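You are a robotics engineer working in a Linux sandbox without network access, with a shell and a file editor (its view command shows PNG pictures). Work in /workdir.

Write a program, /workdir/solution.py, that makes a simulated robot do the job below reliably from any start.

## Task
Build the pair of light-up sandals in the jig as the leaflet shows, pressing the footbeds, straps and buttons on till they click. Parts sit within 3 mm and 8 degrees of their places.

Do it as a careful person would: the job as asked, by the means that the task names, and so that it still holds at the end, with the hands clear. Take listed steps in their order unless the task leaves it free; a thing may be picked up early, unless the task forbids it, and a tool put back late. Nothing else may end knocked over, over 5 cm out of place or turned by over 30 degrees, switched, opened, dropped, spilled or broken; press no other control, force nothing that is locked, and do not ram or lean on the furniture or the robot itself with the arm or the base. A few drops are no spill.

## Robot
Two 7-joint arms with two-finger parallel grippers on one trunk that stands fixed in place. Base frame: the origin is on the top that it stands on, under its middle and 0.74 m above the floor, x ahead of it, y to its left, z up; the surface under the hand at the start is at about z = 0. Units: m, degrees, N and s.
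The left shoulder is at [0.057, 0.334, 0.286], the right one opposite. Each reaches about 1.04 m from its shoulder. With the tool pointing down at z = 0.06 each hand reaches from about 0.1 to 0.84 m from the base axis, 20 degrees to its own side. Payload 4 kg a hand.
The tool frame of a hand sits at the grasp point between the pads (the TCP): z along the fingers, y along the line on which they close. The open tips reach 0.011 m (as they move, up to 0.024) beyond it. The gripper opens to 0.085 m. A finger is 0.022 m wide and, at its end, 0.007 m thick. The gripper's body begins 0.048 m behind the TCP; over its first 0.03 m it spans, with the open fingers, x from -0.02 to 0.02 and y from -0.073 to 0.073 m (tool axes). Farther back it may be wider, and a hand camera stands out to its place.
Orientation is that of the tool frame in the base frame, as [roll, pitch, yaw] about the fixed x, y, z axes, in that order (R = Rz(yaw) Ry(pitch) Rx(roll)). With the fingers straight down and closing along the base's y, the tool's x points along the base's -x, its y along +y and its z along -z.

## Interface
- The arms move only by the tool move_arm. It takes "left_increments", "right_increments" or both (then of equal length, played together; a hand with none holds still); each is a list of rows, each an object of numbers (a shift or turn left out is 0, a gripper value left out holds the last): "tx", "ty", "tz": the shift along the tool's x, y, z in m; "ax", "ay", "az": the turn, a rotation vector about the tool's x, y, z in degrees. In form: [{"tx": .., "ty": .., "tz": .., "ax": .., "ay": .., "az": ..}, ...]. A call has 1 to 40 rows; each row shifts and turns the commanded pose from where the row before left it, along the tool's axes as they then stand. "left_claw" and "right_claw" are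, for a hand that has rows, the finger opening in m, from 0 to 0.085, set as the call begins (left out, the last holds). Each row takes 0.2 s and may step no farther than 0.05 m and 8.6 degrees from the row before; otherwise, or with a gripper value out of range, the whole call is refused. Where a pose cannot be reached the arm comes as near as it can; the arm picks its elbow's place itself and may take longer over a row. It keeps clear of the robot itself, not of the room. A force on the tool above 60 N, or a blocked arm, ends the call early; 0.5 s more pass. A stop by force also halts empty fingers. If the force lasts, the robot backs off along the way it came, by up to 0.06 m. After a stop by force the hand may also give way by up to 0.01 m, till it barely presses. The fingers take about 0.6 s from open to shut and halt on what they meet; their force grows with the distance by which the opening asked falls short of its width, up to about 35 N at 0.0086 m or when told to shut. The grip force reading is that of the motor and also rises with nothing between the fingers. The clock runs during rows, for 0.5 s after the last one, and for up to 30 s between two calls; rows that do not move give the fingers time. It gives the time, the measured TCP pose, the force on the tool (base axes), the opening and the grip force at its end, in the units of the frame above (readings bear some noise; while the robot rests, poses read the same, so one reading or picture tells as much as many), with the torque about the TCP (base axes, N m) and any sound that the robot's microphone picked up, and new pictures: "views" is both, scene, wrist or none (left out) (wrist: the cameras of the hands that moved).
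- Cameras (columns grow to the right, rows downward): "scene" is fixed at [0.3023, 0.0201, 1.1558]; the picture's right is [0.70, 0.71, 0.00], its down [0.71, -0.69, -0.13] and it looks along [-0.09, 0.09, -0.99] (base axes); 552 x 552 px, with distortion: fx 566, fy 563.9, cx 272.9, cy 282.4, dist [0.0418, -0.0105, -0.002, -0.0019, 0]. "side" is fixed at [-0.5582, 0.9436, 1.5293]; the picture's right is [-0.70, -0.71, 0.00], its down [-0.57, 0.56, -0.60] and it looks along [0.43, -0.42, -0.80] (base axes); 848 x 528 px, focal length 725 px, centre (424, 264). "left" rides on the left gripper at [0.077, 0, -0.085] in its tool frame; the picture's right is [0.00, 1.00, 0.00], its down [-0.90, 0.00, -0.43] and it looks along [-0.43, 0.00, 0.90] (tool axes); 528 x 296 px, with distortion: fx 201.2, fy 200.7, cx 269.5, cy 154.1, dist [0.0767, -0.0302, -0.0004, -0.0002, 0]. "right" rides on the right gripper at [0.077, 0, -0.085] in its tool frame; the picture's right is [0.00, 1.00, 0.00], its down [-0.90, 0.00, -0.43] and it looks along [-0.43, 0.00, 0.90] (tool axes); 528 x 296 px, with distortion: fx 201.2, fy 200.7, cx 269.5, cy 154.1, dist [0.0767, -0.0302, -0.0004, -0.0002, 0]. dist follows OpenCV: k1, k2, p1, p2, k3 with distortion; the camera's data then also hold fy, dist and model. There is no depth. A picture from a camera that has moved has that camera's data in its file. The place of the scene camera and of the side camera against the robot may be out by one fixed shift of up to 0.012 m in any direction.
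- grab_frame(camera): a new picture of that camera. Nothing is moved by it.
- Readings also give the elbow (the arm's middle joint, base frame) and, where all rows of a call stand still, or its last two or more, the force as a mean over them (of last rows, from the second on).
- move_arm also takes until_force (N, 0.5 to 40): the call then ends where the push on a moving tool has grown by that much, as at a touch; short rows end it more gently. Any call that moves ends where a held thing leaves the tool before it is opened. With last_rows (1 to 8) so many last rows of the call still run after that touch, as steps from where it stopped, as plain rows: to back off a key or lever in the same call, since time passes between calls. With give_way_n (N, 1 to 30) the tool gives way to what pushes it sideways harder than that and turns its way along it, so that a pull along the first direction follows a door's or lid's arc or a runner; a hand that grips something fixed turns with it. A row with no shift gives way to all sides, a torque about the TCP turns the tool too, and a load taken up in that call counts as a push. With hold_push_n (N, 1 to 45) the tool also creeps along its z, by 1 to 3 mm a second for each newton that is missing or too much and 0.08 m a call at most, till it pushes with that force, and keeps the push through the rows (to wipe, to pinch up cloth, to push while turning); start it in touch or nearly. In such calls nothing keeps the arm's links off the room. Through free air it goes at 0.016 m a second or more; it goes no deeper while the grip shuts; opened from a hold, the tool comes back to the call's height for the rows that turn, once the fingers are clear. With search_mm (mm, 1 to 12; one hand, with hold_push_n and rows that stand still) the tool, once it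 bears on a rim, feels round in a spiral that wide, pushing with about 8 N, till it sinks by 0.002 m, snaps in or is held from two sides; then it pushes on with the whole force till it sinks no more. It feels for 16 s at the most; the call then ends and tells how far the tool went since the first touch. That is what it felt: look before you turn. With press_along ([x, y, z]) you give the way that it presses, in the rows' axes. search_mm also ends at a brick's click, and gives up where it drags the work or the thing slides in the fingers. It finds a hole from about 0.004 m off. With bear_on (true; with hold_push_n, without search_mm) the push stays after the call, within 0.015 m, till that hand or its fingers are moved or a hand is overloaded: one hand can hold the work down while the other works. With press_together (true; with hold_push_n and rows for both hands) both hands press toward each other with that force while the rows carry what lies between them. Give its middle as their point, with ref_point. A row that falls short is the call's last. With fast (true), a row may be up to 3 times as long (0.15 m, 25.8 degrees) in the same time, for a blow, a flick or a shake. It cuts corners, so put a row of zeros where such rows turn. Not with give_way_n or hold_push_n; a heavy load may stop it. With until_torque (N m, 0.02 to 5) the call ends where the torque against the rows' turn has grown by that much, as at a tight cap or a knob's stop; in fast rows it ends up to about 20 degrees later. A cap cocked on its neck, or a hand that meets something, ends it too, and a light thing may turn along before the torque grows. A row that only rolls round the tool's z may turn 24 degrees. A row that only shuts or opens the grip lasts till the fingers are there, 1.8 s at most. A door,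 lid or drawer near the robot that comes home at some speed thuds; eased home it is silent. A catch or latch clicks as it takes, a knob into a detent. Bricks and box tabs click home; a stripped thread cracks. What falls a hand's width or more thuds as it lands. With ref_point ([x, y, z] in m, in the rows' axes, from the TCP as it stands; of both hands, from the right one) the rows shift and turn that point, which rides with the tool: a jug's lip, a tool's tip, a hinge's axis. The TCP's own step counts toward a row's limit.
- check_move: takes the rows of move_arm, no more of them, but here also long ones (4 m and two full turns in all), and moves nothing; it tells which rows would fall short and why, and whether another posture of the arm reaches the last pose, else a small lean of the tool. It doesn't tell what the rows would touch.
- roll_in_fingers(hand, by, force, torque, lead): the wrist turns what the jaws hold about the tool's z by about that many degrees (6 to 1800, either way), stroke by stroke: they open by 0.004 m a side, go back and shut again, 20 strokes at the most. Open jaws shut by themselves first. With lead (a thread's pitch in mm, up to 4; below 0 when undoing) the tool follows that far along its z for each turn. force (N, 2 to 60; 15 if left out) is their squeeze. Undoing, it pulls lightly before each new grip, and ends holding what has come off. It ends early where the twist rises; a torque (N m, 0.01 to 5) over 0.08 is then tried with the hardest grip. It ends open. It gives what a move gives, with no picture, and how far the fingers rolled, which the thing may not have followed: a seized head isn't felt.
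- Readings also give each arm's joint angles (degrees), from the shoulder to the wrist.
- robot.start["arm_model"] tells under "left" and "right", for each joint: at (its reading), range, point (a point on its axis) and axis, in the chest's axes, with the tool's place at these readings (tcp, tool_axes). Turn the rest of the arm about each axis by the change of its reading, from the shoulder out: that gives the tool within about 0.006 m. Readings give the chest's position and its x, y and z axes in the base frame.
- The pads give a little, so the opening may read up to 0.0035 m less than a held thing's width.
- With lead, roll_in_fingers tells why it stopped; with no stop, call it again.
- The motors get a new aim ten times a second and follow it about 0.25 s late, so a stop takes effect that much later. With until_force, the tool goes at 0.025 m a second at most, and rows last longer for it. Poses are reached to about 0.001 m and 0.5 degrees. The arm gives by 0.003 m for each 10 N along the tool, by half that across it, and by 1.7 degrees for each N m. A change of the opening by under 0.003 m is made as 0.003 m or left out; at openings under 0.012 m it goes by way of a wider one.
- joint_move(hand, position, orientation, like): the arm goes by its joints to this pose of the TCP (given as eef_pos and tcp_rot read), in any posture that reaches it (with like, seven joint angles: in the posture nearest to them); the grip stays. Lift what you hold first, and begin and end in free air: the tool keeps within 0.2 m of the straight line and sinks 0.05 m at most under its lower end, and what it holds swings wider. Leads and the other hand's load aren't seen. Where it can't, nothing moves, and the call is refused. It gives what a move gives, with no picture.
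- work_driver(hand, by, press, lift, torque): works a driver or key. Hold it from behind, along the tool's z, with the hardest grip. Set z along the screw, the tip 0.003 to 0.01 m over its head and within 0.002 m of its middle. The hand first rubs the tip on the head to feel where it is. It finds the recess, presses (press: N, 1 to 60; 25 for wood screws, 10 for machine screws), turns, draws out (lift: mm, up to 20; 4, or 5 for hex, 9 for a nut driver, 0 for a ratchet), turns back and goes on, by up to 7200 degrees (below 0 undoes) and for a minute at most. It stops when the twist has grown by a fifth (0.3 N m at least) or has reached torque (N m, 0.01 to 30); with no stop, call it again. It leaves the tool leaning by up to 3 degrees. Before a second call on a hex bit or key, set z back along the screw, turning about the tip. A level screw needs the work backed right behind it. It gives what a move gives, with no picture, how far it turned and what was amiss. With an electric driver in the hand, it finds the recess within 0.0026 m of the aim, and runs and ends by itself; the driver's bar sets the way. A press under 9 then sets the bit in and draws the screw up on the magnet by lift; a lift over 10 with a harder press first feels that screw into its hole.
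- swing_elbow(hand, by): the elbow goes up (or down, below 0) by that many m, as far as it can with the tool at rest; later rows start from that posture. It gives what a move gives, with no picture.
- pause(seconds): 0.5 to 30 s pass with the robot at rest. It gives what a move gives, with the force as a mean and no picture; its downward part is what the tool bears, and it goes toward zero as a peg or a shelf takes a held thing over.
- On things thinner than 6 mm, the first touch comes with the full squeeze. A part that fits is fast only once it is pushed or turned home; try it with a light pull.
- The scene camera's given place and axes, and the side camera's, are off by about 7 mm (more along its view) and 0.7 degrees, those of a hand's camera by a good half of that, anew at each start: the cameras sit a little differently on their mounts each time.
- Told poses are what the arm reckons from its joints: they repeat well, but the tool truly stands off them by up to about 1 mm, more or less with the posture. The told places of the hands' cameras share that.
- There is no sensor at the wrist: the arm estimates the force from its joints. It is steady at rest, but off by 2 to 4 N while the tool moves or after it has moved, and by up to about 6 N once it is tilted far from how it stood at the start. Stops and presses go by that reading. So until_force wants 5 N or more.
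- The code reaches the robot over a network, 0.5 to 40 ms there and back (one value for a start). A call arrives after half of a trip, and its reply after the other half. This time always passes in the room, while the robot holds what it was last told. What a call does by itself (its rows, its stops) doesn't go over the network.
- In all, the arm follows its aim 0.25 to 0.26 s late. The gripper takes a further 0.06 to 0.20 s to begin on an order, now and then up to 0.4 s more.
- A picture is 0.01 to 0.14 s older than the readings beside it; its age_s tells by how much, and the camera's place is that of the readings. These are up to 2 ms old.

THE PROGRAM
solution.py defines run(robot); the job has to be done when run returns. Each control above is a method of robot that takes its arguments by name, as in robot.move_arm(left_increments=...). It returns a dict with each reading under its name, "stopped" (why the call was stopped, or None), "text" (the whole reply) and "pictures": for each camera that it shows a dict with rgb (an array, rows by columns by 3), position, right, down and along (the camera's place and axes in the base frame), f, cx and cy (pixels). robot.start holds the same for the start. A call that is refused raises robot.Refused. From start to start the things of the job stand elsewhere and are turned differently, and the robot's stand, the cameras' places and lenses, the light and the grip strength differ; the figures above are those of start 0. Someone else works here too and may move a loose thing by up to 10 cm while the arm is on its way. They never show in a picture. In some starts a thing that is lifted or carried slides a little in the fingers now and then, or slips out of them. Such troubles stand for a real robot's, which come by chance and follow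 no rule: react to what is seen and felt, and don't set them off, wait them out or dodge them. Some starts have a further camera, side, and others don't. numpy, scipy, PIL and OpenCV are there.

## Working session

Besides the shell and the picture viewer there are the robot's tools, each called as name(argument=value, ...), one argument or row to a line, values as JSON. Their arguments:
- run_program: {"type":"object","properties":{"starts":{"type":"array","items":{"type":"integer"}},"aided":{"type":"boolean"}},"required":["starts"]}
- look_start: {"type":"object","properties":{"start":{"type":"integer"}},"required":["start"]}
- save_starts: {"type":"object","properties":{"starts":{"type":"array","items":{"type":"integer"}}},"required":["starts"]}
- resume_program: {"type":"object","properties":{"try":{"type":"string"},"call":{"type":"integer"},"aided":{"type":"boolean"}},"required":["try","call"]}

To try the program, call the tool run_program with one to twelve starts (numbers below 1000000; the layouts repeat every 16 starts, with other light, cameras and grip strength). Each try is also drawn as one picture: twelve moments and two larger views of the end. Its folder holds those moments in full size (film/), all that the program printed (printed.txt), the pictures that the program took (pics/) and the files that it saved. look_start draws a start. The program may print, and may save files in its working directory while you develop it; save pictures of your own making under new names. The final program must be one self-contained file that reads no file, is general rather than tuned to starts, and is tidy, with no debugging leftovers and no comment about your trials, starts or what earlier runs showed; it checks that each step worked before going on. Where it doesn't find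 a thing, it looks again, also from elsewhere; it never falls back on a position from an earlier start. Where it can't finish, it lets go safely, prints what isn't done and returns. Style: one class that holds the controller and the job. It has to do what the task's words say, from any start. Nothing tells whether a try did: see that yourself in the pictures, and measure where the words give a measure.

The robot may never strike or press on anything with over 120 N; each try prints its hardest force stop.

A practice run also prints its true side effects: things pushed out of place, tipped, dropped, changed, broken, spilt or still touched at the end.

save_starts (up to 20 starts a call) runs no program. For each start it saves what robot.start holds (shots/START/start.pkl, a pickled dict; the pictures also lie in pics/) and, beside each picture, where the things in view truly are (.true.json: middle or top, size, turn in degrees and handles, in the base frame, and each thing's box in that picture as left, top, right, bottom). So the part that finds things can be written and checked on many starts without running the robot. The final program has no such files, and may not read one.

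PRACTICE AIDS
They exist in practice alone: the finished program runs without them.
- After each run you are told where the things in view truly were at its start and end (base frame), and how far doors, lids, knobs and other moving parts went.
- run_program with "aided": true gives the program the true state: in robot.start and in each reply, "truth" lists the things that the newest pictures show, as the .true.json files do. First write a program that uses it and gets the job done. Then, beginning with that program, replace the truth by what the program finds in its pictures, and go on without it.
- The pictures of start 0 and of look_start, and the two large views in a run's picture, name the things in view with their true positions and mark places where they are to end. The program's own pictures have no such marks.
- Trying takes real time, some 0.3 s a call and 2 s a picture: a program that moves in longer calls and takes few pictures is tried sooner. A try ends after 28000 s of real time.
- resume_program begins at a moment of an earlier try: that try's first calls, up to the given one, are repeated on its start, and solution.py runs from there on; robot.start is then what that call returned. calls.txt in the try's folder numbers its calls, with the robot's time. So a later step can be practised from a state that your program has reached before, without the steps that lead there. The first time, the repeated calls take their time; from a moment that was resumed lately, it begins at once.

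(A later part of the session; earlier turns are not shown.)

View /workdir/tmp/a.png

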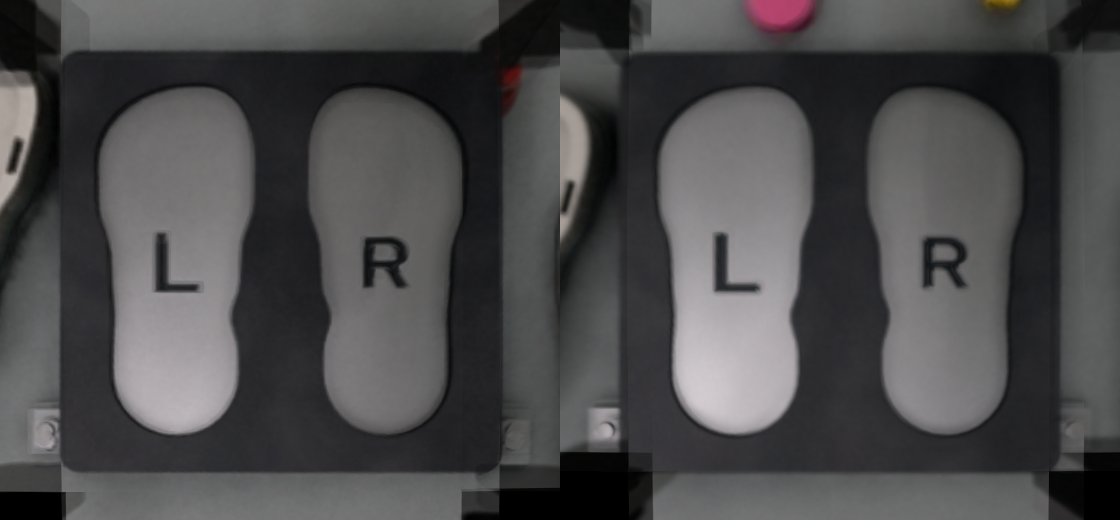

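```bash
cd /workdir; ls; wc -l src/*; cat src/1_head.py src/2_class.py src/3_motion.py
```

```text
__pycache__
build.py
collect.py
dev.py
ed.py
fv.py
main.py
old
pics
py
rect.py
rl.py
runs
shots
sim.py
so.py
solution.py
src
start0
t3.py
t4.py
t6.py
t7.py
t8.py
t9.py
tmp
tools.py
wrap_normal.py
   384 src/1_head.py
    28 src/2_class.py
   276 src/3_motion.py
   203 src/4_vision.py
   439 src/5_find.py
   326 src/6_pick.py
   177 src/7_place.py
     3 src/9_end.py
  1836 total
"""Builds the pair of light-up sandals in the jig, in the order of the leaflet.

Poses are 4x4 matrices in metres; the parts' models are written in millimetres. The jig's and the
parts' frames have x to the wearer's right, y toward the toes and z up from their underside.
"""
import itertools
import math

import cv2
import numpy as np
from scipy.interpolate import CubicSpline
from scipy.spatial import cKDTree
from scipy.spatial.transform import Rotation

SIDES = ("left", "right")
X, Y, Z = np.eye(3)
STEPS = ("{} outsole", "light module", "arch shank", "ball cushion", "{} footbed", "toe strap", "instep strap",
         "heel strap", "round button", "flower button")
OPEN = 0.085
STIFFNESS = 2500.0  # N/m along the tool
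PAD_STIFFNESS = 25000.0
TRAVEL_FLOOR = 0.105  # above everything on the bench and in the jig
LIFT = 0.11
MARGIN = 0.003  # between each open finger and the part
LEAST_STROKE = 0.0032  # of the fingers
SQUEEZE = 0.011  # by which the opening asked for falls short of the part
LEANS = (-38, 56)  # how far the hand can lean with its finger tips at the bench
CAMERA = np.array([[0.0, -0.9028, -0.43, 0.0768], [1.0, 0.0, 0.0, 0.0], [0.0, -0.43, 0.9028, -0.0845], [0, 0, 0, 1]])

# Hue and half its range in degrees, least saturation.
PAINTS = {"red": (2, 9, 0.5), "orange": (17, 14, 0.55), "yellow": (46, 11, 0.5), "green": (124, 22, 0.35),
          "teal": (181, 16, 0.45), "blue": (232, 26, 0.3), "pink": (339, 14, 0.3), "brown": (31, 9, 0.4)}
LABELS = ["none", "dark", "light", "hidden", *PAINTS]
HIDDEN = LABELS.index("hidden")
TINTS = np.float32([0 * Z, Z, 0 * Z, 0 * Z] + [(math.cos(math.radians(hue)), math.sin(math.radians(hue)), 0)
                                               for hue, _, _ in PAINTS.values()])
# The range of hues and the least saturation by which parts are first noticed, and the score that they must reach.
FAMILIES = {"brown": (23, 40, 0.33, 0.55), "warm": (205, 27, 0.18, 0.38), "yellow": (38, 70, 0.35, 0.4),
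            "green": (95, 155, 0.2, 0.3), "teal": (165, 200, 0.35, 0.5), "dark": (0, 0, 0, 0.62)}

SOLE = np.array([
    (3.0, -87.7), (15.2, -83.9), (25.2, -75.1), (30.5, -63.1), (31.3, -50.3), (31.0, -38.1), (30.6, -26.1),
    (31.8, -12.6), (32.3, 0.2), (33.9, 12.1), (38.3, 25.8), (38.9, 39.0), (39.0, 51.2), (35.9, 63.3), (28.2, 73.7),
    (18.0, 81.0), (6.3, 85.6), (-6.0, 87.6), (-18.5, 87.4), (-29.9, 81.8), (-36.7, 70.2), (-39.1, 56.7), (-39.2, 44.2),
    (-39.0, 30.7), (-36.9, 20.0), (-32.9, 7.3), (-32.4, -8.0), (-29.8, -20.1), (-27.7, -30.7), (-30.8, -41.9),
    (-31.4, -54.1), (-29.7, -66.9), (-21.7, -79.1), (-9.8, -86.3), (3.0, -87.7)])
NEST_X = {"left": -53.36, "right": 53.36}
NEST_FLOOR, JIG_TOP, JIG_HALF = 10.6, 15.0, (113.0, 108.0)
SOLE_TOP, BED_FLOOR = 17.9, 14.0
LEAFLET_TILT = 60


# ---------------------------------------------------------------- geometry

def turn(axis, degrees):
    return Rotation.from_rotvec(np.multiply.outer(np.radians(degrees), axis)).as_matrix()


def frame(place=(0, 0, 0), rot=None, yaw=0.0):
    pose = np.eye(4)
    pose[:3, :3], pose[:3, 3] = turn(Z, yaw) if rot is None else rot, place
    return pose


def nudge(delta):
    return frame(delta[:3], Rotation.from_rotvec(delta[3:]).as_matrix())


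def twist(pose):
    return np.r_[pose[:3, 3], Rotation.from_matrix(pose[:3, :3]).as_rotvec()]


def inv(pose):
    return np.linalg.inv(pose)


def raised(pose, by):
    return frame(by * Z) @ pose


def carry(pose, points):
    return points @ pose[:3, :3].T + pose[:3, 3]


def twins(kind, pose):
    """All the poses in which a part of this kind lies as it does in the given one."""
    return [pose @ frame(yaw=yaw) for yaw in range(0, 360, kind["period"])]


def heading(pose):
    return math.degrees(math.atan2(pose[1, 0], pose[0, 0]))


def down(yaw, lean=0.0):
    """Tool pointing down with its camera looking along yaw; leaning forward lifts the camera."""
    return turn(Z, yaw) @ np.diag([-1.0, 1.0, -1.0]) @ turn(Y, lean)


def wrap(degrees, period=360.0):
    return (degrees + period / 2) % period - period / 2


def length(v):
    return np.sqrt(np.einsum("...i,...i", v, v))


def unit(v):
    return v / np.maximum(length(v), 1e-12)[..., None]


def segment_distance(points, a, b):
    t = np.clip(((points - a) * np.subtract(b, a)).sum(-1) / (np.subtract(b, a) ** 2).sum(-1), 0, 1)
    return length(points - a - t[..., None] * np.subtract(b, a))


def best_of(results):
    return max(results, key=lambda result: result[0])


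def middle_of(image):
    moments = cv2.moments(image)
    return np.array([moments["m10"], moments["m01"]]) / moments["m00"]


def tip_reach(opening):
    """How far the finger tips stand beyond the TCP at this opening."""
    return np.sqrt(0.0575 ** 2 - (opening / 2 - 0.0055) ** 2) - 0.0333


def tip_height(tool, width):
    """Height of the lowest point of the round finger tips as they straddle something of this width."""
    corners = itertools.product((-0.0063, 0.0063), np.multiply((-1, 1), width / 2 + MARGIN + 0.008), [tip_reach(width)])
    return carry(tool, np.array(list(corners)) - 0.0047 * Z)[:, 2].min() - 0.0047


def upright_lean(grip):
    """The lean of the hand at which a part in this grip stands upright."""
    return math.degrees(math.atan2(grip[0, 2], -grip[2, 2]))


def middle(kind, pose):
    return carry(pose, kind["middle"])


def on_bench(pose):
    return pose[2, 2] > 0.9999 and abs(pose[2, 3]) < 0.001


# ---------------------------------------------------------------- models

def circle(radius, count=24):
    angle = np.arange(count) * 2 * np.pi / count
    return np.c_[np.cos(angle), np.sin(angle)] * np.reshape(radius, (-1, 1))


def oblong(width, depth, corner=0.0):
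    """Counter-clockwise outline of a rectangle with round corners."""
    angle = np.radians(np.add.outer([0, 90, 180, 270], [0, 30, 60, 90] if corner else [45]).ravel())
    signs = np.repeat([[1, 1], [-1, 1], [-1, -1], [1, -1]], len(angle) // 4, axis=0)
    return signs * (np.array([width, depth]) / 2 - corner) + corner * np.c_[np.cos(angle), np.sin(angle)]


def grown(outline, by):
    sides = unit(np.roll(outline, -1, 0) - outline)
    along = unit(sides + np.roll(sides, 1, 0))
    return outline + by * np.c_[along[:, 1], -along[:, 0]] / (along * sides).sum(1, keepdims=True)


def level(outline, z):
    return np.c_[outline, np.full(len(outline), z)]


def skin(rings, labels):
    """Faces between successive counter-clockwise rings; labels is broadcast over (ring, corner)."""
    rings = np.array(rings)
    turned = np.roll(rings, -1, axis=1)
    quads = np.stack([rings[:-1], turned[:-1], turned[1:], rings[1:]], 2)
    codes = np.vectorize(LABELS.index)(np.broadcast_to(labels, quads.shape[:2]))
    return quads.reshape(-1, 4, 3), codes.ravel()


def prism(outline, low, high, label, bevel=0.0, spine=None):
    """Upright prism; its ends are fanned out from the spine, by default from the middle."""
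    spine = np.tile(outline.mean(0), (len(outline), 1)) if spine is None else spine
    rings = [level(spine, low), level(outline, low), level(outline, high - bevel)]
    rings += [level(grown(outline, -bevel), high)] if bevel else []
    return skin(rings + [level(spine, high)], label)


def shape(solids, rims=()):
    """A model: solids with labelled faces, and rims that have the darker side on their left."""
    quads, labels = (np.concatenate(column) for column in zip(*solids))
    keys = [tuple(corner) for corner in np.round(quads.reshape(-1, 3) * 1000).astype(int)]
    ends = [keys[i - i % 4 + (i + 1) % 4] for i in range(len(keys))]
    owner = {pair: i // 4 for i, pair in enumerate(zip(keys, ends))}
    twins = np.array([owner.get(pair, i // 4) for i, pair in enumerate(zip(ends, keys))]).reshape(-1, 4)
    lines = np.concatenate([np.stack([rim, np.roll(rim, -1, 0)], 1) for rim in rims] + [np.zeros((0, 2, 3))])
    edges = np.concatenate([np.stack([quads, np.roll(quads, -1, 1)], 2).reshape(-1, 2, 3), lines])
    dots = (edges[:, :1] + np.linspace(0, 1, 12)[:, None] * np.diff(edges, axis=1)).reshape(-1, 3)
    dots = dots[np.unique(np.round(dots / 2.5), axis=0, return_index=True)[1]]
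    return dict(quads=quads / 1000, labels=labels, twins=twins, rims=lines / 1000, dots=dots / 1000)


def squashed(model, grip, share):
    """The model as it looks in this grip when the fingers have squeezed it to a share of its width."""
    squeeze = inv(grip) @ np.diag([1, share, 1, 1]) @ grip
    return dict(model, **{key: carry(squeeze, model[key]) for key in ("quads", "rims", "dots")})


def sole_outline(side, by=0.0):
    points = CubicSpline(np.arange(len(SOLE)), SOLE, bc_type="periodic")(np.arange(0, len(SOLE) - 1, 0.5))
    points = grown(points, by)
    return points if side == "right" else points[::-1] * [-1, 1]


def sole_spine(outline):
    return np.c_[np.zeros(len(outline)), outline[:, 1].clip(-55, 50)]


def jig_shape():
    solids = []
    for side, x in NEST_X.items():
        rim = sole_outline(side, 0.64)
        rings = [level(grown(rim, 8), JIG_TOP), level(rim, JIG_TOP), level(rim, NEST_FLOOR),
                 level(sole_spine(rim), NEST_FLOOR)]
        solids.append(skin(np.array(rings) + [x, 0, 0], [["dark"], ["dark"], ["light"]]))
    plate = np.stack(np.meshgrid(np.linspace(-1, 1, 60), np.linspace(-1, 1, 60)), -1).reshape(-1, 2)
    plate = level(plate[abs(plate).max(1) > 0.9] * JIG_HALF, JIG_TOP)
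    lugs = [level(circle(11) + [x, -95], 10) for x in (-124, 124)]
    return dict(shape(solids), dots=np.vstack([plate, *lugs]) / 1000,
                plate=shape([prism(oblong(*np.multiply(JIG_HALF, 2), 6), 0, JIG_TOP, "dark")]))


def pockets():
    """Outlines of the light's, the shank's and the cushion's pocket."""
    return [oblong(21.4, 28.4, 3) + [0, -56.6], oblong(13.3, 39.4, 3) + [0, -11.1], circle(17.77, 32) + [0, 41.5]]


def outsole_shape(side, filled=0):
    """The outsole's rims, without those of the pockets that are filled."""
    slots = [oblong(13.6, 4.6) + [0, -83.2]]
    for x, y, span in ((34.14, 39.4, 17.6), (27.1, -3.0, 17.6), (26.7, -53.6, 13.6)):
        slots += [oblong(4.6, span) + [sign * x, y] for sign in (-1, 1)]
    rims = [level(pocket, BED_FLOOR) for pocket in pockets()[filled:]] + [level(slot, SOLE_TOP) for slot in slots]
    outline = sole_outline(side)
    return shape([prism(outline, 0, BED_FLOOR - 0.5, "hidden", spine=sole_spine(outline))],
                 rims + [level(outline[::-1], SOLE_TOP)])


def outsole_colours(side):
    """What shows of the outsole's brown layer: its underside and the floors of its pockets."""
    outline = sole_outline(side)
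    return shape([skin([level(sole_spine(outline), 0), level(outline, 0)], "brown"),
                  *(prism(grown(pocket, -2), 9, 10, "brown") for pocket in pockets())])


def footbed_shape(side):
    outline = sole_outline(side, -9.45)
    return shape([prism(outline, 0, 9.65, "teal", 0.8, sole_spine(outline))])


def bow(half_span, foot, knee, crown, power):
    """Points and outward normals of an arch on two straight legs, from its right foot to its left."""
    angle = np.linspace(0, np.pi, 19)
    x, rise = np.sign(np.cos(angle)) * abs(np.cos(angle)) ** power, abs(np.sin(angle)) ** power
    points = np.vstack([[half_span, foot], np.c_[half_span * x, knee + (crown - knee) * rise], [-half_span, foot]])
    along = unit(np.gradient(points, axis=0))
    along[:2], along[-2:] = (0, 1), (0, -1)
    return points, np.c_[along[:, 1], -along[:, 0]]


def band(path, outward, wide, widths, bead, body, trim):
    """A strap along a path, with a piping of radius `bead` on both edges."""
    angle = np.radians([-40, 0, 45, 90, 135, 180, 220])
    rings = []
    for point, out, width in zip(path, outward, widths):
        half = np.c_[bead * np.cos(angle), width / 2 - bead + bead * np.sin(angle)]
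        half[[0, -1], 0] = 1.62, -1.62
        section = np.vstack([half, -half])
        rings.append(point + section[:, :1] * out + section[:, 1:] * wide)
    return skin([np.tile(path[0], (14, 1)), *rings, np.tile(path[-1], (14, 1))], ([trim] * 6 + [body]) * 2)


def arch_shape(half_span, crown, boss, stud, body, trim):
    points, outward = bow(half_span, 10.2, 17.2, crown, 0.85)
    widths = 19.2 + 4.7 * (points[:, 1] - 10.2) / (crown - 10.2)
    return shape([band(np.insert(points, 1, 0, 1), np.insert(outward, 1, 0, 1), Y, widths, 1.9, body, trim),
                  prism(circle(7.5, 16), crown, boss, body), prism(circle(3.05, 16), boss, stud, "light", 1.0),
                  *(prism(oblong(3.2, 15.9) + [x, 0], 0, 10.2, body) for x in (-half_span, half_span))])


def heel_shape():
    points, outward = bow(26.72, -18.8, -10.1, 17.0, 1.0)
    legs = [oblong(3.2, 12.1) + [x, 12.75] for x in (-26.72, 26.72)] + [oblong(12.1, 3.2) + [0, -17]]
    return shape([band(level(-points, 37.6), level(outward, 0), Z, np.full(len(points), 20.2), 1.1, "orange", "blue"),
                  *(prism(leg, 0, 29.5, "orange") for leg in legs)])


def light_shape():
    marks = [circle(6.5), oblong(9, 3.4) + [0, 10.1], oblong(9, 3.4) - [0, 10.1]]
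    return shape([prism(oblong(20, 27, 3.1), 0, 8.55, "green", 0.7), prism(circle(6.5), 8.55, 8.7, "light")],
                 [level(mark[::-1], 8.7) for mark in marks])


def flower_shape():
    angle = np.radians(wrap(np.arange(48) * 7.5, 60))
    petals = circle(6.35 * np.cos(angle) + np.sqrt(4.66 ** 2 - (6.35 * np.sin(angle)) ** 2), 48)
    return shape([prism(petals, 5.3, 9.5, "yellow"), prism(circle(7.5), 0, 5.3, "yellow"),
                  prism(circle(3.5), 9.5, 10, "light")])


def leaflet_print():
    """How dark the leaflet's print is, against its mean, in squares of 5 mm from its lower left corner."""
    sheet = np.zeros((60, 84), np.float32)
    for row, column in itertools.product(range(3), range(4)):
        ink = 1.6 if (row, column) in ((2, 0), (0, 2), (0, 3)) else 1
        cv2.ellipse(sheet, (11 + 21 * column, round(7.6 + 17.6 * row)), (8, 5), 0, 0, 360, ink, -1)
    sheet[2:15, 67:81], sheet[54:58, 2:62] = 1.6, 0.6
    return sheet - sheet.mean()


def finger_shape(opening):
    """The two pads in the tool's frame, with the links behind them."""
    half, tip = 500 * opening + 0.35, 1000 * tip_reach(opening) - 0.9
    solids = []
    for sign in (-1, 1):
        inner, outer = sorted([sign * half, sign * (half + 7.7)])
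        quads, labels = prism(oblong(21.9, 37, 4.7) + [0, tip - 18.5], inner, outer, "dark")
        solids += [(quads[..., [0, 2, 1]] * [1, -1, 1], labels),
                   prism(oblong(28, 40) + [0, sign * (half + 20)], -70, tip - 33, "hidden"),
                   prism(oblong(18, 14) + [0, sign * (half + 12)], -40, tip - 14, "hidden")]
< truncated lines 371-473 >
...:3, 3] = points[-1] - moved[:, :3, :3] @ point
        return np.stack(points, 1), np.stack(axes, 1), moved @ arm["tool"]

    def postures(self, hand, tools, swivel, branch):
        """Joint angles for many tool poses, each with its elbow swivel and shoulder branch, and which exist."""
        def zyz(m, sign):
            return (np.arctan2(sign * m[:, 1, 2], sign * m[:, 0, 2]), sign * np.arccos(np.clip(m[:, 2, 2], -1, 1)),
                    np.arctan2(sign * m[:, 2, 1], -sign * m[:, 2, 0]))

        arm = self.arms[hand]
        upper, fore, wrist = arm["links"]
        span = tools[:, :3, 3] - wrist * tools[:, :3, 2] - arm["shoulder"]
        for _ in range(3):
            out, far = unit(span), np.clip(length(span), 0.15, upper + fore - 0.004)[:, None]
            ahead = (upper ** 2 - fore ** 2 + far ** 2) / (2 * far)
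            above = unit(Z - out[:, 2:] * out)
            side = np.cos(swivel)[:, None] * above + np.sin(swivel)[:, None] * np.cross(out, above)
            first = (ahead * out + np.sqrt(upper ** 2 - ahead ** 2) * side) / upper
            second = (far * out - upper * first) / fore
            hinge = unit(np.cross(first, second))
            frames = [np.stack([np.cross(hinge, link), hinge, link], 2) for link in (first, second)]
            hand_turn = frames[1].transpose(0, 2, 1) @ tools[:, :3, :3] @ arm["upright"].T
            q = arm["sign"] * np.stack([*zyz(frames[0], branch), np.arccos(np.clip((first * second).sum(1), -1, 1)),
                                        *zyz(hand_turn, 1)], 1)
            miss = (tools - self.chain(arm, q)[2])[:, :3, 3]
            span = span + miss
        return q, length(miss) < 0.003

    @staticmethod
    def nimbleness(q):
        """Roughly how many radians these postures are from one in which the arm loses a direction of motion."""
        shoulder, wrist = np.sin(q[..., 1]), np.sin(q[..., 5])
        return np.minimum.reduce([np.hypot(shoulder, 0.4 * np.cos(q[..., 2])), np.hypot(shoulder, wrist),
                                  np.hypot(wrist, 0.4 * np.cos(q[..., 4])), 0.7 * abs(q[..., 3])])

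    # ------------------------------------------------------------ clearance

    def balls(self, hand, q, opening):
        """The arm as balls: 6 on the upper arm, 5 on the forearm, then the hand with its camera and load."""
        joints, _, tools = self.chain(self.arms[hand], q)
        share = np.linspace(0, 1, 6)[:, None]
        upper = joints[:, 1:2] * (1 - share) + joints[:, 3:4] * share
        fore = joints[:, 3:4] * (1 - share[1:]) + joints[:, 5:6] * share[1:]
        body = [(0, side * y, z, r) for side in (-1, 1) for y, z, r in ((0.012, -0.045, 0.017), (0.002, -0.011, 0.011))]
        body += [(0, 0, -0.25, 0.042), (0, 0, -0.2, 0.044), (0, 0, -0.15, 0.044), (0, 0, -0.1, 0.04),
                 (0.082, 0, -0.096, 0.022), (0.055, 0, -0.115, 0.02), (-0.04, 0, -0.125, 0.028)]
        for side in (-1, 1):
            body += [(0.05, side * 0.022, -0.165, 0.028), (0, side * 0.05, -0.062, 0.024)]
        if self.held and self.held["hand"] == hand:
            dots = self.held["kind"]["model"]["dots"]
            body += [(*dot, 0.002) for dot in carry(self.held["grip"], dots[::len(dots) // 16 + 1])]
        body, opening = np.array(body), np.reshape(opening, (-1, 1, 1))
        centres = np.tile(body[:, :3], (len(q), 1, 1))
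        centres[:, :4] += np.sign(body[:4, :3]) * Y * opening / 2 + Z * tip_reach(opening)
        centres = centres @ tools[:, :3, :3].transpose(0, 2, 1) + tools[:, None, :3, 3]
        radii = np.r_[0.06, 0.05, 0.047, 0.047, 0.05, 0.062, 0.046, 0.044, 0.04, 0.04, 0.052, body[:, 3]]
        return np.concatenate([upper, fore, centres], 1), radii

    def room_gap(self, points, columns=SIDES):
        """Distance from the walls, the leaflet, the boxes behind it, the camera pole and the arms' columns."""
        across, ahead, z = np.moveaxis(carry(inv(self.jig), points), -1, 0)
        along, behind, _ = np.moveaxis(carry(inv(self.leaflet), points), -1, 0)
        before = carry(frame(rot=turn(X, -LEAFLET_TILT)), np.stack([along, behind, z], -1))[..., 2]
        leaflet = np.maximum.reduce([before - 0.008, abs(along) - 0.222, z - 0.275])
        gaps = [0.615 - across, 0.48 - ahead, leaflet, np.maximum(0.31 - ahead, z - 0.13),
                segment_distance(points, -0.05 * Z, 0.04 * Z) - 0.05,
                segment_distance(points, (-0.06, 0, 0.09), (0.05, 0, 0.09)) - 0.033,
                segment_distance(points, (0.016, 0, 0.1), (-0.2, 0, 0.9)) - 0.022]
        shoulders = [self.arms[hand]["shoulder"] for hand in columns]
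        return np.minimum.reduce(gaps + [segment_distance(points, top * [1, 1, 0], top) - 0.048 for top in shoulders])

    def clearance(self, hand, q, opening, floor):
        """Least distance of each posture from the room, a level floor, itself and the other arm at rest."""
        centres, radii = self.balls(hand, q, opening)
        other = self.other(hand)
        gaps = np.c_[self.room_gap(centres[:, :9], [other]), self.room_gap(centres[:, 9:])]
        others, other_radii = self.resting[other]
        gaps = np.minimum.reduce([gaps, centres[..., 2] - floor,
                                  (length(centres[:, :, None] - others[0]) - other_radii).min(2) - 0.005])
        own = length(centres[:, 10:, None] - centres[:, None, :3]) - radii[:3]
        gaps[:, 10:] = np.minimum(gaps[:, 10:], own.min(2))
        return (gaps - radii)[:, 1:].min(1)

    def rank(self, hand, paths, opening, floor=-0.05):
        """For each path of tool poses: its cost, infinite if the arm can't follow it, and the posture to begin in."""
        paths, opening = np.array(paths), np.broadcast_to(opening, len(paths))
        swivels = np.radians([0, -12, 12, -26, 26, -42, 42, -60, 60])
        index, swivel, branch = (v.ravel() for v in np.meshgrid(np.arange(len(paths)), swivels, [1, -1]))
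        cost, first, limits = 1.5 * swivel ** 2, None, self.arms[hand]["range"]
        costs, starts = np.full(len(paths), np.inf), np.zeros((len(paths), 7))
        for step in range(paths.shape[1]):
            q, keep = self.postures(hand, paths[index, step], swivel, branch)
            first = q if first is None else first
            slack = np.degrees(np.minimum(q - limits[:, 0], limits[:, 1] - q))
            keep &= (slack.min(1) > 2) & (slack[:, ::2].min(1) > 8) & (abs(q - first).max(1) < 1.2)
            keep &= self.nimbleness(q) > 0.14
            gap = np.zeros(len(q))
            if keep.any():
                gap[keep] = self.clearance(hand, q[keep], opening[index[keep]], floor)
            keep &= gap > 0.006
            if not keep.any():
                return costs, starts
            cost = cost + 0.5 * (6 * np.exp(-gap.clip(0) / 0.01) + np.exp(-slack.min(1).clip(0) / 5)
                                 + 3 * np.exp(-self.nimbleness(q) / 0.12))
            index, swivel, branch, first, cost = (v[keep] for v in (index, swivel, branch, first, cost))
        cost = cost + 0.05 * abs(first - self.joints(hand)).sum(1)
        order = np.argsort(-cost)
        costs[index[order]], starts[index[order]] = cost[order], first[order]
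        return costs, starts

    def route(self, hand, goal, direct):
        """Postures that lead to the goal by straight joint moves through free air, or None."""
        arm, start, opening = self.arms[hand], self.joints(hand), self.opening(hand)
        ends = self.clearance(hand, np.array([start, goal]), opening, TRAVEL_FLOOR - 0.02)

        def free(a, b):
            q = np.linspace(a, b, int(abs(b - a).max() / 0.05) + 3)
            places, need = self.chain(arm, q)[2][:, :3, 3], np.full(len(q), 0.02)
            if (segment_distance(places, places[0], places[-1] + 1e-6).max() > 0.16
                    or places[:, 2].min() < places[[0, -1], 2].min() - 0.035
                    or self.nimbleness(q).min() < min(0.22, self.nimbleness(q[[0, -1]]).min() - 0.01)):
                return False
            for end, gap in zip((start, goal), ends):
                need = np.minimum(need, gap - 0.004 + 0.02 * abs(q - end)[:, :6].max(1))
            return (self.clearance(hand, q, opening, TRAVEL_FLOOR - 0.02) >= need).all()

        if direct and free(start, goal):
            return [goal]
        spread = np.array([0.5, 0.35, 0.4, 0.35, 0.3, 0.3, 0.6])
        heads, tails = [], []
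        for attempt in range(800):
            via = start + self.random.uniform() * (goal - start)
            via = np.clip(via + self.random.normal(0, spread) * min(0.15 + attempt / 100, 1.5),
                          arm["range"][:, 0] + 0.1, arm["range"][:, 1] - 0.1)
            if (self.nimbleness(via) < 0.25 or self.chain(arm, via[None])[2][0, 2, 2] > -0.5
                    or self.clearance(hand, via[None], opening, TRAVEL_FLOOR)[0] < 0.02):
                continue
            head, tail = free(start, via), free(via, goal)
            if head and tail:
                return [via, goal]
            if attempt > 40 and (head or tail):
                for far in (tails if head else heads)[-6:]:
                    if free(via, far):
                        return [via, far, goal] if head else [far, via, goal]
                (heads if head else tails).append(via)
        return None

    # ------------------------------------------------------------ moving

    @staticmethod
    def other(hand):
        return SIDES[1 - SIDES.index(hand)]

    def tool(self, hand):
        rot = Rotation.from_euler("xyz", self.reading[hand + "_tcp_rot"], degrees=True).as_matrix()
        return frame(self.reading[hand + "_eef_pos"], rot)

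    def joints(self, hand):
        return np.radians(self.reading[hand + "_joint angles"])

    def opening(self, hand):
        return min(max(self.reading[hand + "_gripper_width"], 0.0), OPEN)

    def note(self, *words):
        print(f"[{self.reading['time']:.0f} s]", *words)

    def arrive(self, hand, pose):
        """Take in the end of a move to this pose; gives the reason if it was stopped, raises if the load is gone."""
        self.aim[hand] = self.tool(hand) if self.reading["stopped"] else pose
        self.clicked |= any(sound in str(self.reading.get("heard")) for sound in ("snap", "click"))
        if self.held:
            self.feel_load()
            if "left the tool" in str(self.reading["stopped"]):
                raise RuntimeError("it has slid in the fingers")
        return self.reading["stopped"]

    def travel(self, hand, tool, posture):
        """Go through free air to a tool pose in the given posture; tells whether the arm got there."""
        if self.active not in (None, hand):
            self.park(self.active)
        self.active = hand
        for attempt in range(2):
            way = self.route(hand, posture, direct=attempt == 0)
            if way is None:
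                break
            try:
                for q, pose in zip(way, [*self.chain(self.arms[hand], np.array(way))[2][:-1], tool]):
                    self.reading = self.robot.joint_move(
                        hand=hand, position=pose[:3, 3].tolist(), like=np.degrees(q).tolist(),
                        orientation=Rotation.from_matrix(pose[:3, :3]).as_euler("xyz", degrees=True).tolist())
                    if self.arrive(hand, pose):
                        raise RuntimeError("the arm was stopped on its way: " + self.reading["stopped"])
                return True
            except self.robot.Refused:
                continue
        return False

    def reach(self, hands, paths, extra=0.0, floor=-0.05, openings=None):
        """Travel to the start of the cheapest path that one of the hands can follow; gives hand and path or None."""
        options = []
        for hand, more in zip(hands, np.broadcast_to(extra, (len(hands), len(paths)))):
            costs, starts = self.rank(hand, paths, self.opening(hand) if openings is None else openings, floor)
            costs = costs + more + 0.4 * (hand != self.active)
            options += [(costs[i], hand, i, starts[i]) for i in np.flatnonzero(np.isfinite(costs))]
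        for _, hand, index, posture in sorted(options, key=lambda option: option[0])[:12]:
            if openings is not None and self.clearance(hand, posture[None], self.opening(hand), floor)[0] < 0.01:
                self.move(hand, claw=min(openings[index], self.opening(hand)), rest=3)
            if self.travel(hand, paths[index][0], posture):
                return hand, index
        return None

    def park(self, hand):
        """Hold the hand high in front of its own column, out of the other arm's way."""
        base = self.arms[hand]["shoulder"] * [1, 1, 0]
        spots = [[frame(base + turn(Z, bearing) @ [ahead, 0, height], down(bearing + 180, lean))]
                 for ahead, height, lean in ((0.385, 0.66, 50), (0.27, 0.45, 0)) for bearing in (0, -20, 20)]
        self.reach([hand], spots, extra=2 * np.arange(len(spots)))
        self.resting[hand] = self.balls(hand, self.joints(hand)[None], OPEN)
        self.active = None

    def play(self, hand, poses, claw=None, **how):
        """Take the commanded pose through these poses, one row each; gives the reason if the call was stopped."""
        rows = []
        for last, pose in zip([self.aim[hand], *poses], poses):
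            step = twist(inv(last) @ pose)
            rows.append(dict(zip(("tx", "ty", "tz", "ax", "ay", "az"), [*step[:3], *np.degrees(step[3:])])))
        how[hand + "_increments"] = [{key: float(value) for key, value in row.items()} for row in rows]
        if claw is not None:
            how[hand + "_claw"] = float(np.clip(claw, 0, OPEN))
        self.reading = self.robot.move_arm(**how)
        return self.arrive(hand, poses[-1])

    def move(self, hand, goal=None, step=0.02, rest=0, **how):
        """Take the commanded pose to the goal along a straight line, then stand still for `rest` rows."""
        start = self.aim[hand]
        way = np.zeros(6) if goal is None else twist(inv(start) @ goal)
        count = min(math.ceil(max(length(way[:3]) / step, length(way[3:]) / 0.1, 1)), 40 - rest)
        poses = [start @ nudge(way * (k + 1) / count) for k in range(count)]
        return self.play(hand, poses + poses[-1:] * rest, **how)

    def lag(self, hand):
        """How far the tool is held up above its commanded pose."""
        return (self.tool(hand) - self.aim[hand])[2, 3]

    def sink(self, hand, goal):
        """Go down to the goal in small steps, steering by the readings; tells whether nothing held the tool up."""
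        height = (self.aim[hand] - goal)[2, 3]
        count = max(round(height / 0.0016), 1)
        for _ in range(count):
            miss = twist(inv(self.tool(hand)) @ goal) * [1, 1, 0, 0, 0, 1]
            self.move(hand, raised(self.aim[hand] @ nudge(0.6 * miss.clip(-0.005, 0.005)), -height / count))
            if self.lag(hand) > 0.0019:
                return False
        return True
```

```bash
cd /workdir; sed -n 325,384p src/1_head.py; cat src/2_class.py; sed -n 1,40p src/3_motion.py
```

```text
    solids = []
    for sign in (-1, 1):
        inner, outer = sorted([sign * half, sign * (half + 7.7)])
        quads, labels = prism(oblong(21.9, 37, 4.7) + [0, tip - 18.5], inner, outer, "dark")
        solids += [(quads[..., [0, 2, 1]] * [1, -1, 1], labels),
                   prism(oblong(28, 40) + [0, sign * (half + 20)], -70, tip - 33, "hidden"),
                   prism(oblong(18, 14) + [0, sign * (half + 12)], -40, tip - 14, "hidden")]
    return shape(solids)


def part_kinds():
    """What the program knows of each kind of part, by name.

    seat: its (y, z) on the outsole. entry, inside: how far above its seat it first meets the sandal, and is surely
    past the rim. period: the turn after which it looks the same. grip: (x, y, z) of the finger tips while fitting it,
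    its width there, and whether they close along its x. handles: likewise, the middles of the faces by which it can
    be fetched. force: how hard it is pushed home in the grip; inlays get no push. top: (y, z) and opening of the
    finger tips to press on it or, for an inlay, on it and the rim around it."""
    def kind(model, family, seat, heights, period, grips, force, top, **more):
        grips = [(np.array(grip[:3]) / 1000, grip[3] / 1000, grip[4]) for grip in grips]
        paints = [LABELS[label] for label in set(model["labels"]) if LABELS[label] in PAINTS]
        ends = np.array([model["dots"].min(0), model["dots"].max(0)])
        return dict(model=model, colours=model, family=family, paints=paints, middle=ends.mean(0), period=period,
                    seat=np.array([0, *seat]) / 1000, entry=heights[0] / 1000, inside=heights[1] / 1000, grip=grips[0],
                    handles=grips[1:], force=force, clicks=force > 10, top=np.array(top) / 1000) | more

    def slab(outline, height, paint, bevel):
        return shape([prism(outline, 0, height, paint, bevel)])

    kinds = {
        "light module": kind(light_shape(), "green", (-56.6, 5), (9, 6), 180,
                             [(0, 4, 4, 20, True), (0, 0, 4.3, 20, True), (0, 0, 4.3, 27, False)], 0, (0, 9, 15)),
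        "arch shank": kind(slab(oblong(12, 38, 2.7), 8.6, "dark", 1.4), "dark", (-11.1, 5), (9, 6), 180,
                           [(0, 0, 4, 12, True), (0, 0, 4.3, 38, False), *((0, y, 4.3, 12, True) for y in (0, -12, 12))],
                           0, (0, 9, 6), reversible=True),
        "ball cushion": kind(slab(circle(17, 32), 8.6, "pink", 1.3), "warm", (41.5, 5), (9, 6), 30,
                             [(0, 0, 4, 34, True), (0, 0, 4.3, 34, True)], 0, (0, 9, 26), reversible=True),
        "toe strap": kind(arch_shape(34.15, 41.9, 44.3, 48.6, "orange", "blue"), "warm", (39.4, 7.9), (10, 3), 180,
                          [(0, 0, 31, 23.8, False), (0, 0, 39, 23.8, False), (0, 0, 17, 71.5, True)], 26, (0, 48.6, 0)),
        "instep strap": kind(arch_shape(27.15, 52.8, 55.4, 59.5, "blue", "orange"), "warm", (-3, 7.9), (10, 3), 180,
                             [(0, 0, 42, 23.8, False), (0, 0, 50, 23.8, False), (0, 0, 19, 57.5, True)], 26, (0, 59.5, 0)),
        "heel strap": kind(heel_shape(), "warm", (-66.3, 7.9), (10, 3), 360,
                           [(0, 10, 28, 56.7, True), (0, 11, 33, 56.7, True), (0, -16, 37, 5.5, False)], 26, (4, 47.7, 45)),
        "round button": kind(slab(circle(7.8), 10.4, "red", 0.6), "warm", (-3, 63.3), (4.1, 1.1), 30,
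                             [(0, 0, 3, 15.6, True), (0, 0, 5.2, 15.6, True)], 26, (0, 10.4, 0), stud="instep strap"),
        "flower button": kind(flower_shape(), "yellow", (39.4, 52.2), (4.3, 1.3), 60,
                              [(0, 0, 3, 20.3, False), (0, 0, 7.4, 20.3, False), (0, 0, 7.4, 22, True)],
                              26, (0, 10, 0), stud="toe strap")}
    for side in SIDES:
        kinds[side + " outsole"] = kind(
            outsole_shape(side), "brown", (0, 0), (JIG_TOP - NEST_FLOOR, 1.4), 360,
            [(0, -3, 8, 65.5, True), (0, -3, 11, 65.5, True), *((x, -11, 16, 25.5, True) for x in (-19.5, 19.5))],
            4, (-3, SOLE_TOP, 52), paints=["brown"], colours=outsole_colours(side))
        kinds[side + " footbed"] = kind(
            footbed_shape(side), "teal", (0, BED_FLOOR), (SOLE_TOP - BED_FLOOR, 0.9), 360,
            [(0, -5, 4.8, 47, True), (0, -5, 4.8, 47, True), (0, 40, 4.8, 59, True), (0, -50, 4.8, 44, True)],
            26, (-5, 9.65, 0))
    return {name: dict(kind, name=name) for name, kind in kinds.items()}


class Cobbler:
    def __init__(self, robot):
        self.robot = robot
        self.troubles = (RuntimeError, ArithmeticError, ValueError, robot.Refused)
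        self.reading = robot.start
        self.random = np.random.default_rng(0)
        self.held = None
        self.straddle = OPEN
        self.clicked = False
        self.active = None
        self.arms = {hand: self.read_arm(hand) for hand in SIDES}
        self.aim = {hand: self.tool(hand) for hand in SIDES}
        self.resting = {hand: self.balls(hand, self.joints(hand)[None], OPEN) for hand in SIDES}
        self.mount = {hand: inv(self.aim[hand]) @ self.told_camera(robot.start["pictures"][hand]) for hand in SIDES}
        self.kinds = part_kinds()
        self.jig_model = jig_shape()
        self.jig = None
        self.leaflet = None
        self.loose = []
        self.sandals = {side: {} for side in SIDES}
        self.cells = np.array([(x, y, 0) for x in np.arange(-0.6, 0.61, 0.03) for y in np.arange(-0.33, 0.31, 0.03)])
        self.unseen = np.where((abs(self.cells[:, 0]) < 0.58) & (abs(self.cells[:, 1]) < 0.26), 1.0, 0.1)
        self.interest = np.ones(len(self.cells))
        self.last_place = None
        self.fallen = False
        self.shunned = []
        self.hindrance = None

    # ------------------------------------------------------------ kinematics

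    def read_arm(self, hand):
        model = self.robot.start["arm_model"][hand]
        chest = np.array(self.robot.start["chest position"])
        arm = dict(at=np.radians(model["at"]), range=np.radians(model["range"]), point=model["point"] + chest,
                   axis=unit(np.array(model["axis"])), tool=frame(model["tcp"] + chest, self.tool(hand)[:3, :3]))
        arm["range"][2] = -1.4, 1.4  # beyond this the shoulder passes its singular posture
        joints, axes, tool = (v[0] for v in self.chain(arm, np.zeros((1, 7))))
        return dict(arm, upright=tool[:3, :3], sign=np.sign([axes[i, 2 - i % 2] for i in range(7)]),
                    shoulder=np.array([*joints[0, :2], joints[1, 2]]),
                    links=np.diff([*joints[[1, 3, 5], 2], tool[2, 3]]))

    @staticmethod
    def chain(arm, q):
        """Places and axes of the joints, and the tool's pose, for many postures."""
        moved, points, axes = np.tile(np.eye(4), (len(q), 1, 1)), [], []
        for i, (point, axis) in enumerate(zip(arm["point"], arm["axis"])):
            points.append(moved[:, :3, :3] @ point + moved[:, :3, 3])
            axes.append(moved[:, :3, :3] @ axis)
            moved[:, :3, :3] = moved[:, :3, :3] @ turn(axis, np.degrees(q[:, i] - arm["at"][i]))
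            moved[:, :3, 3] = points[-1] - moved[:, :3, :3] @ point
        return np.stack(points, 1), np.stack(axes, 1), moved @ arm["tool"]

    def postures(self, hand, tools, swivel, branch):
        """Joint angles for many tool poses, each with its elbow swivel and shoulder branch, and which exist."""
        def zyz(m, sign):
            return (np.arctan2(sign * m[:, 1, 2], sign * m[:, 0, 2]), sign * np.arccos(np.clip(m[:, 2, 2], -1, 1)),
                    np.arctan2(sign * m[:, 2, 1], -sign * m[:, 2, 0]))

        arm = self.arms[hand]
        upper, fore, wrist = arm["links"]
        span = tools[:, :3, 3] - wrist * tools[:, :3, 2] - arm["shoulder"]
        for _ in range(3):
            out, far = unit(span), np.clip(length(span), 0.15, upper + fore - 0.004)[:, None]
            ahead = (upper ** 2 - fore ** 2 + far ** 2) / (2 * far)
            above = unit(Z - out[:, 2:] * out)
            side = np.cos(swivel)[:, None] * above + np.sin(swivel)[:, None] * np.cross(out, above)
            first = (ahead * out + np.sqrt(upper ** 2 - ahead ** 2) * side) / upper
            second = (far * out - upper * first) / fore
```

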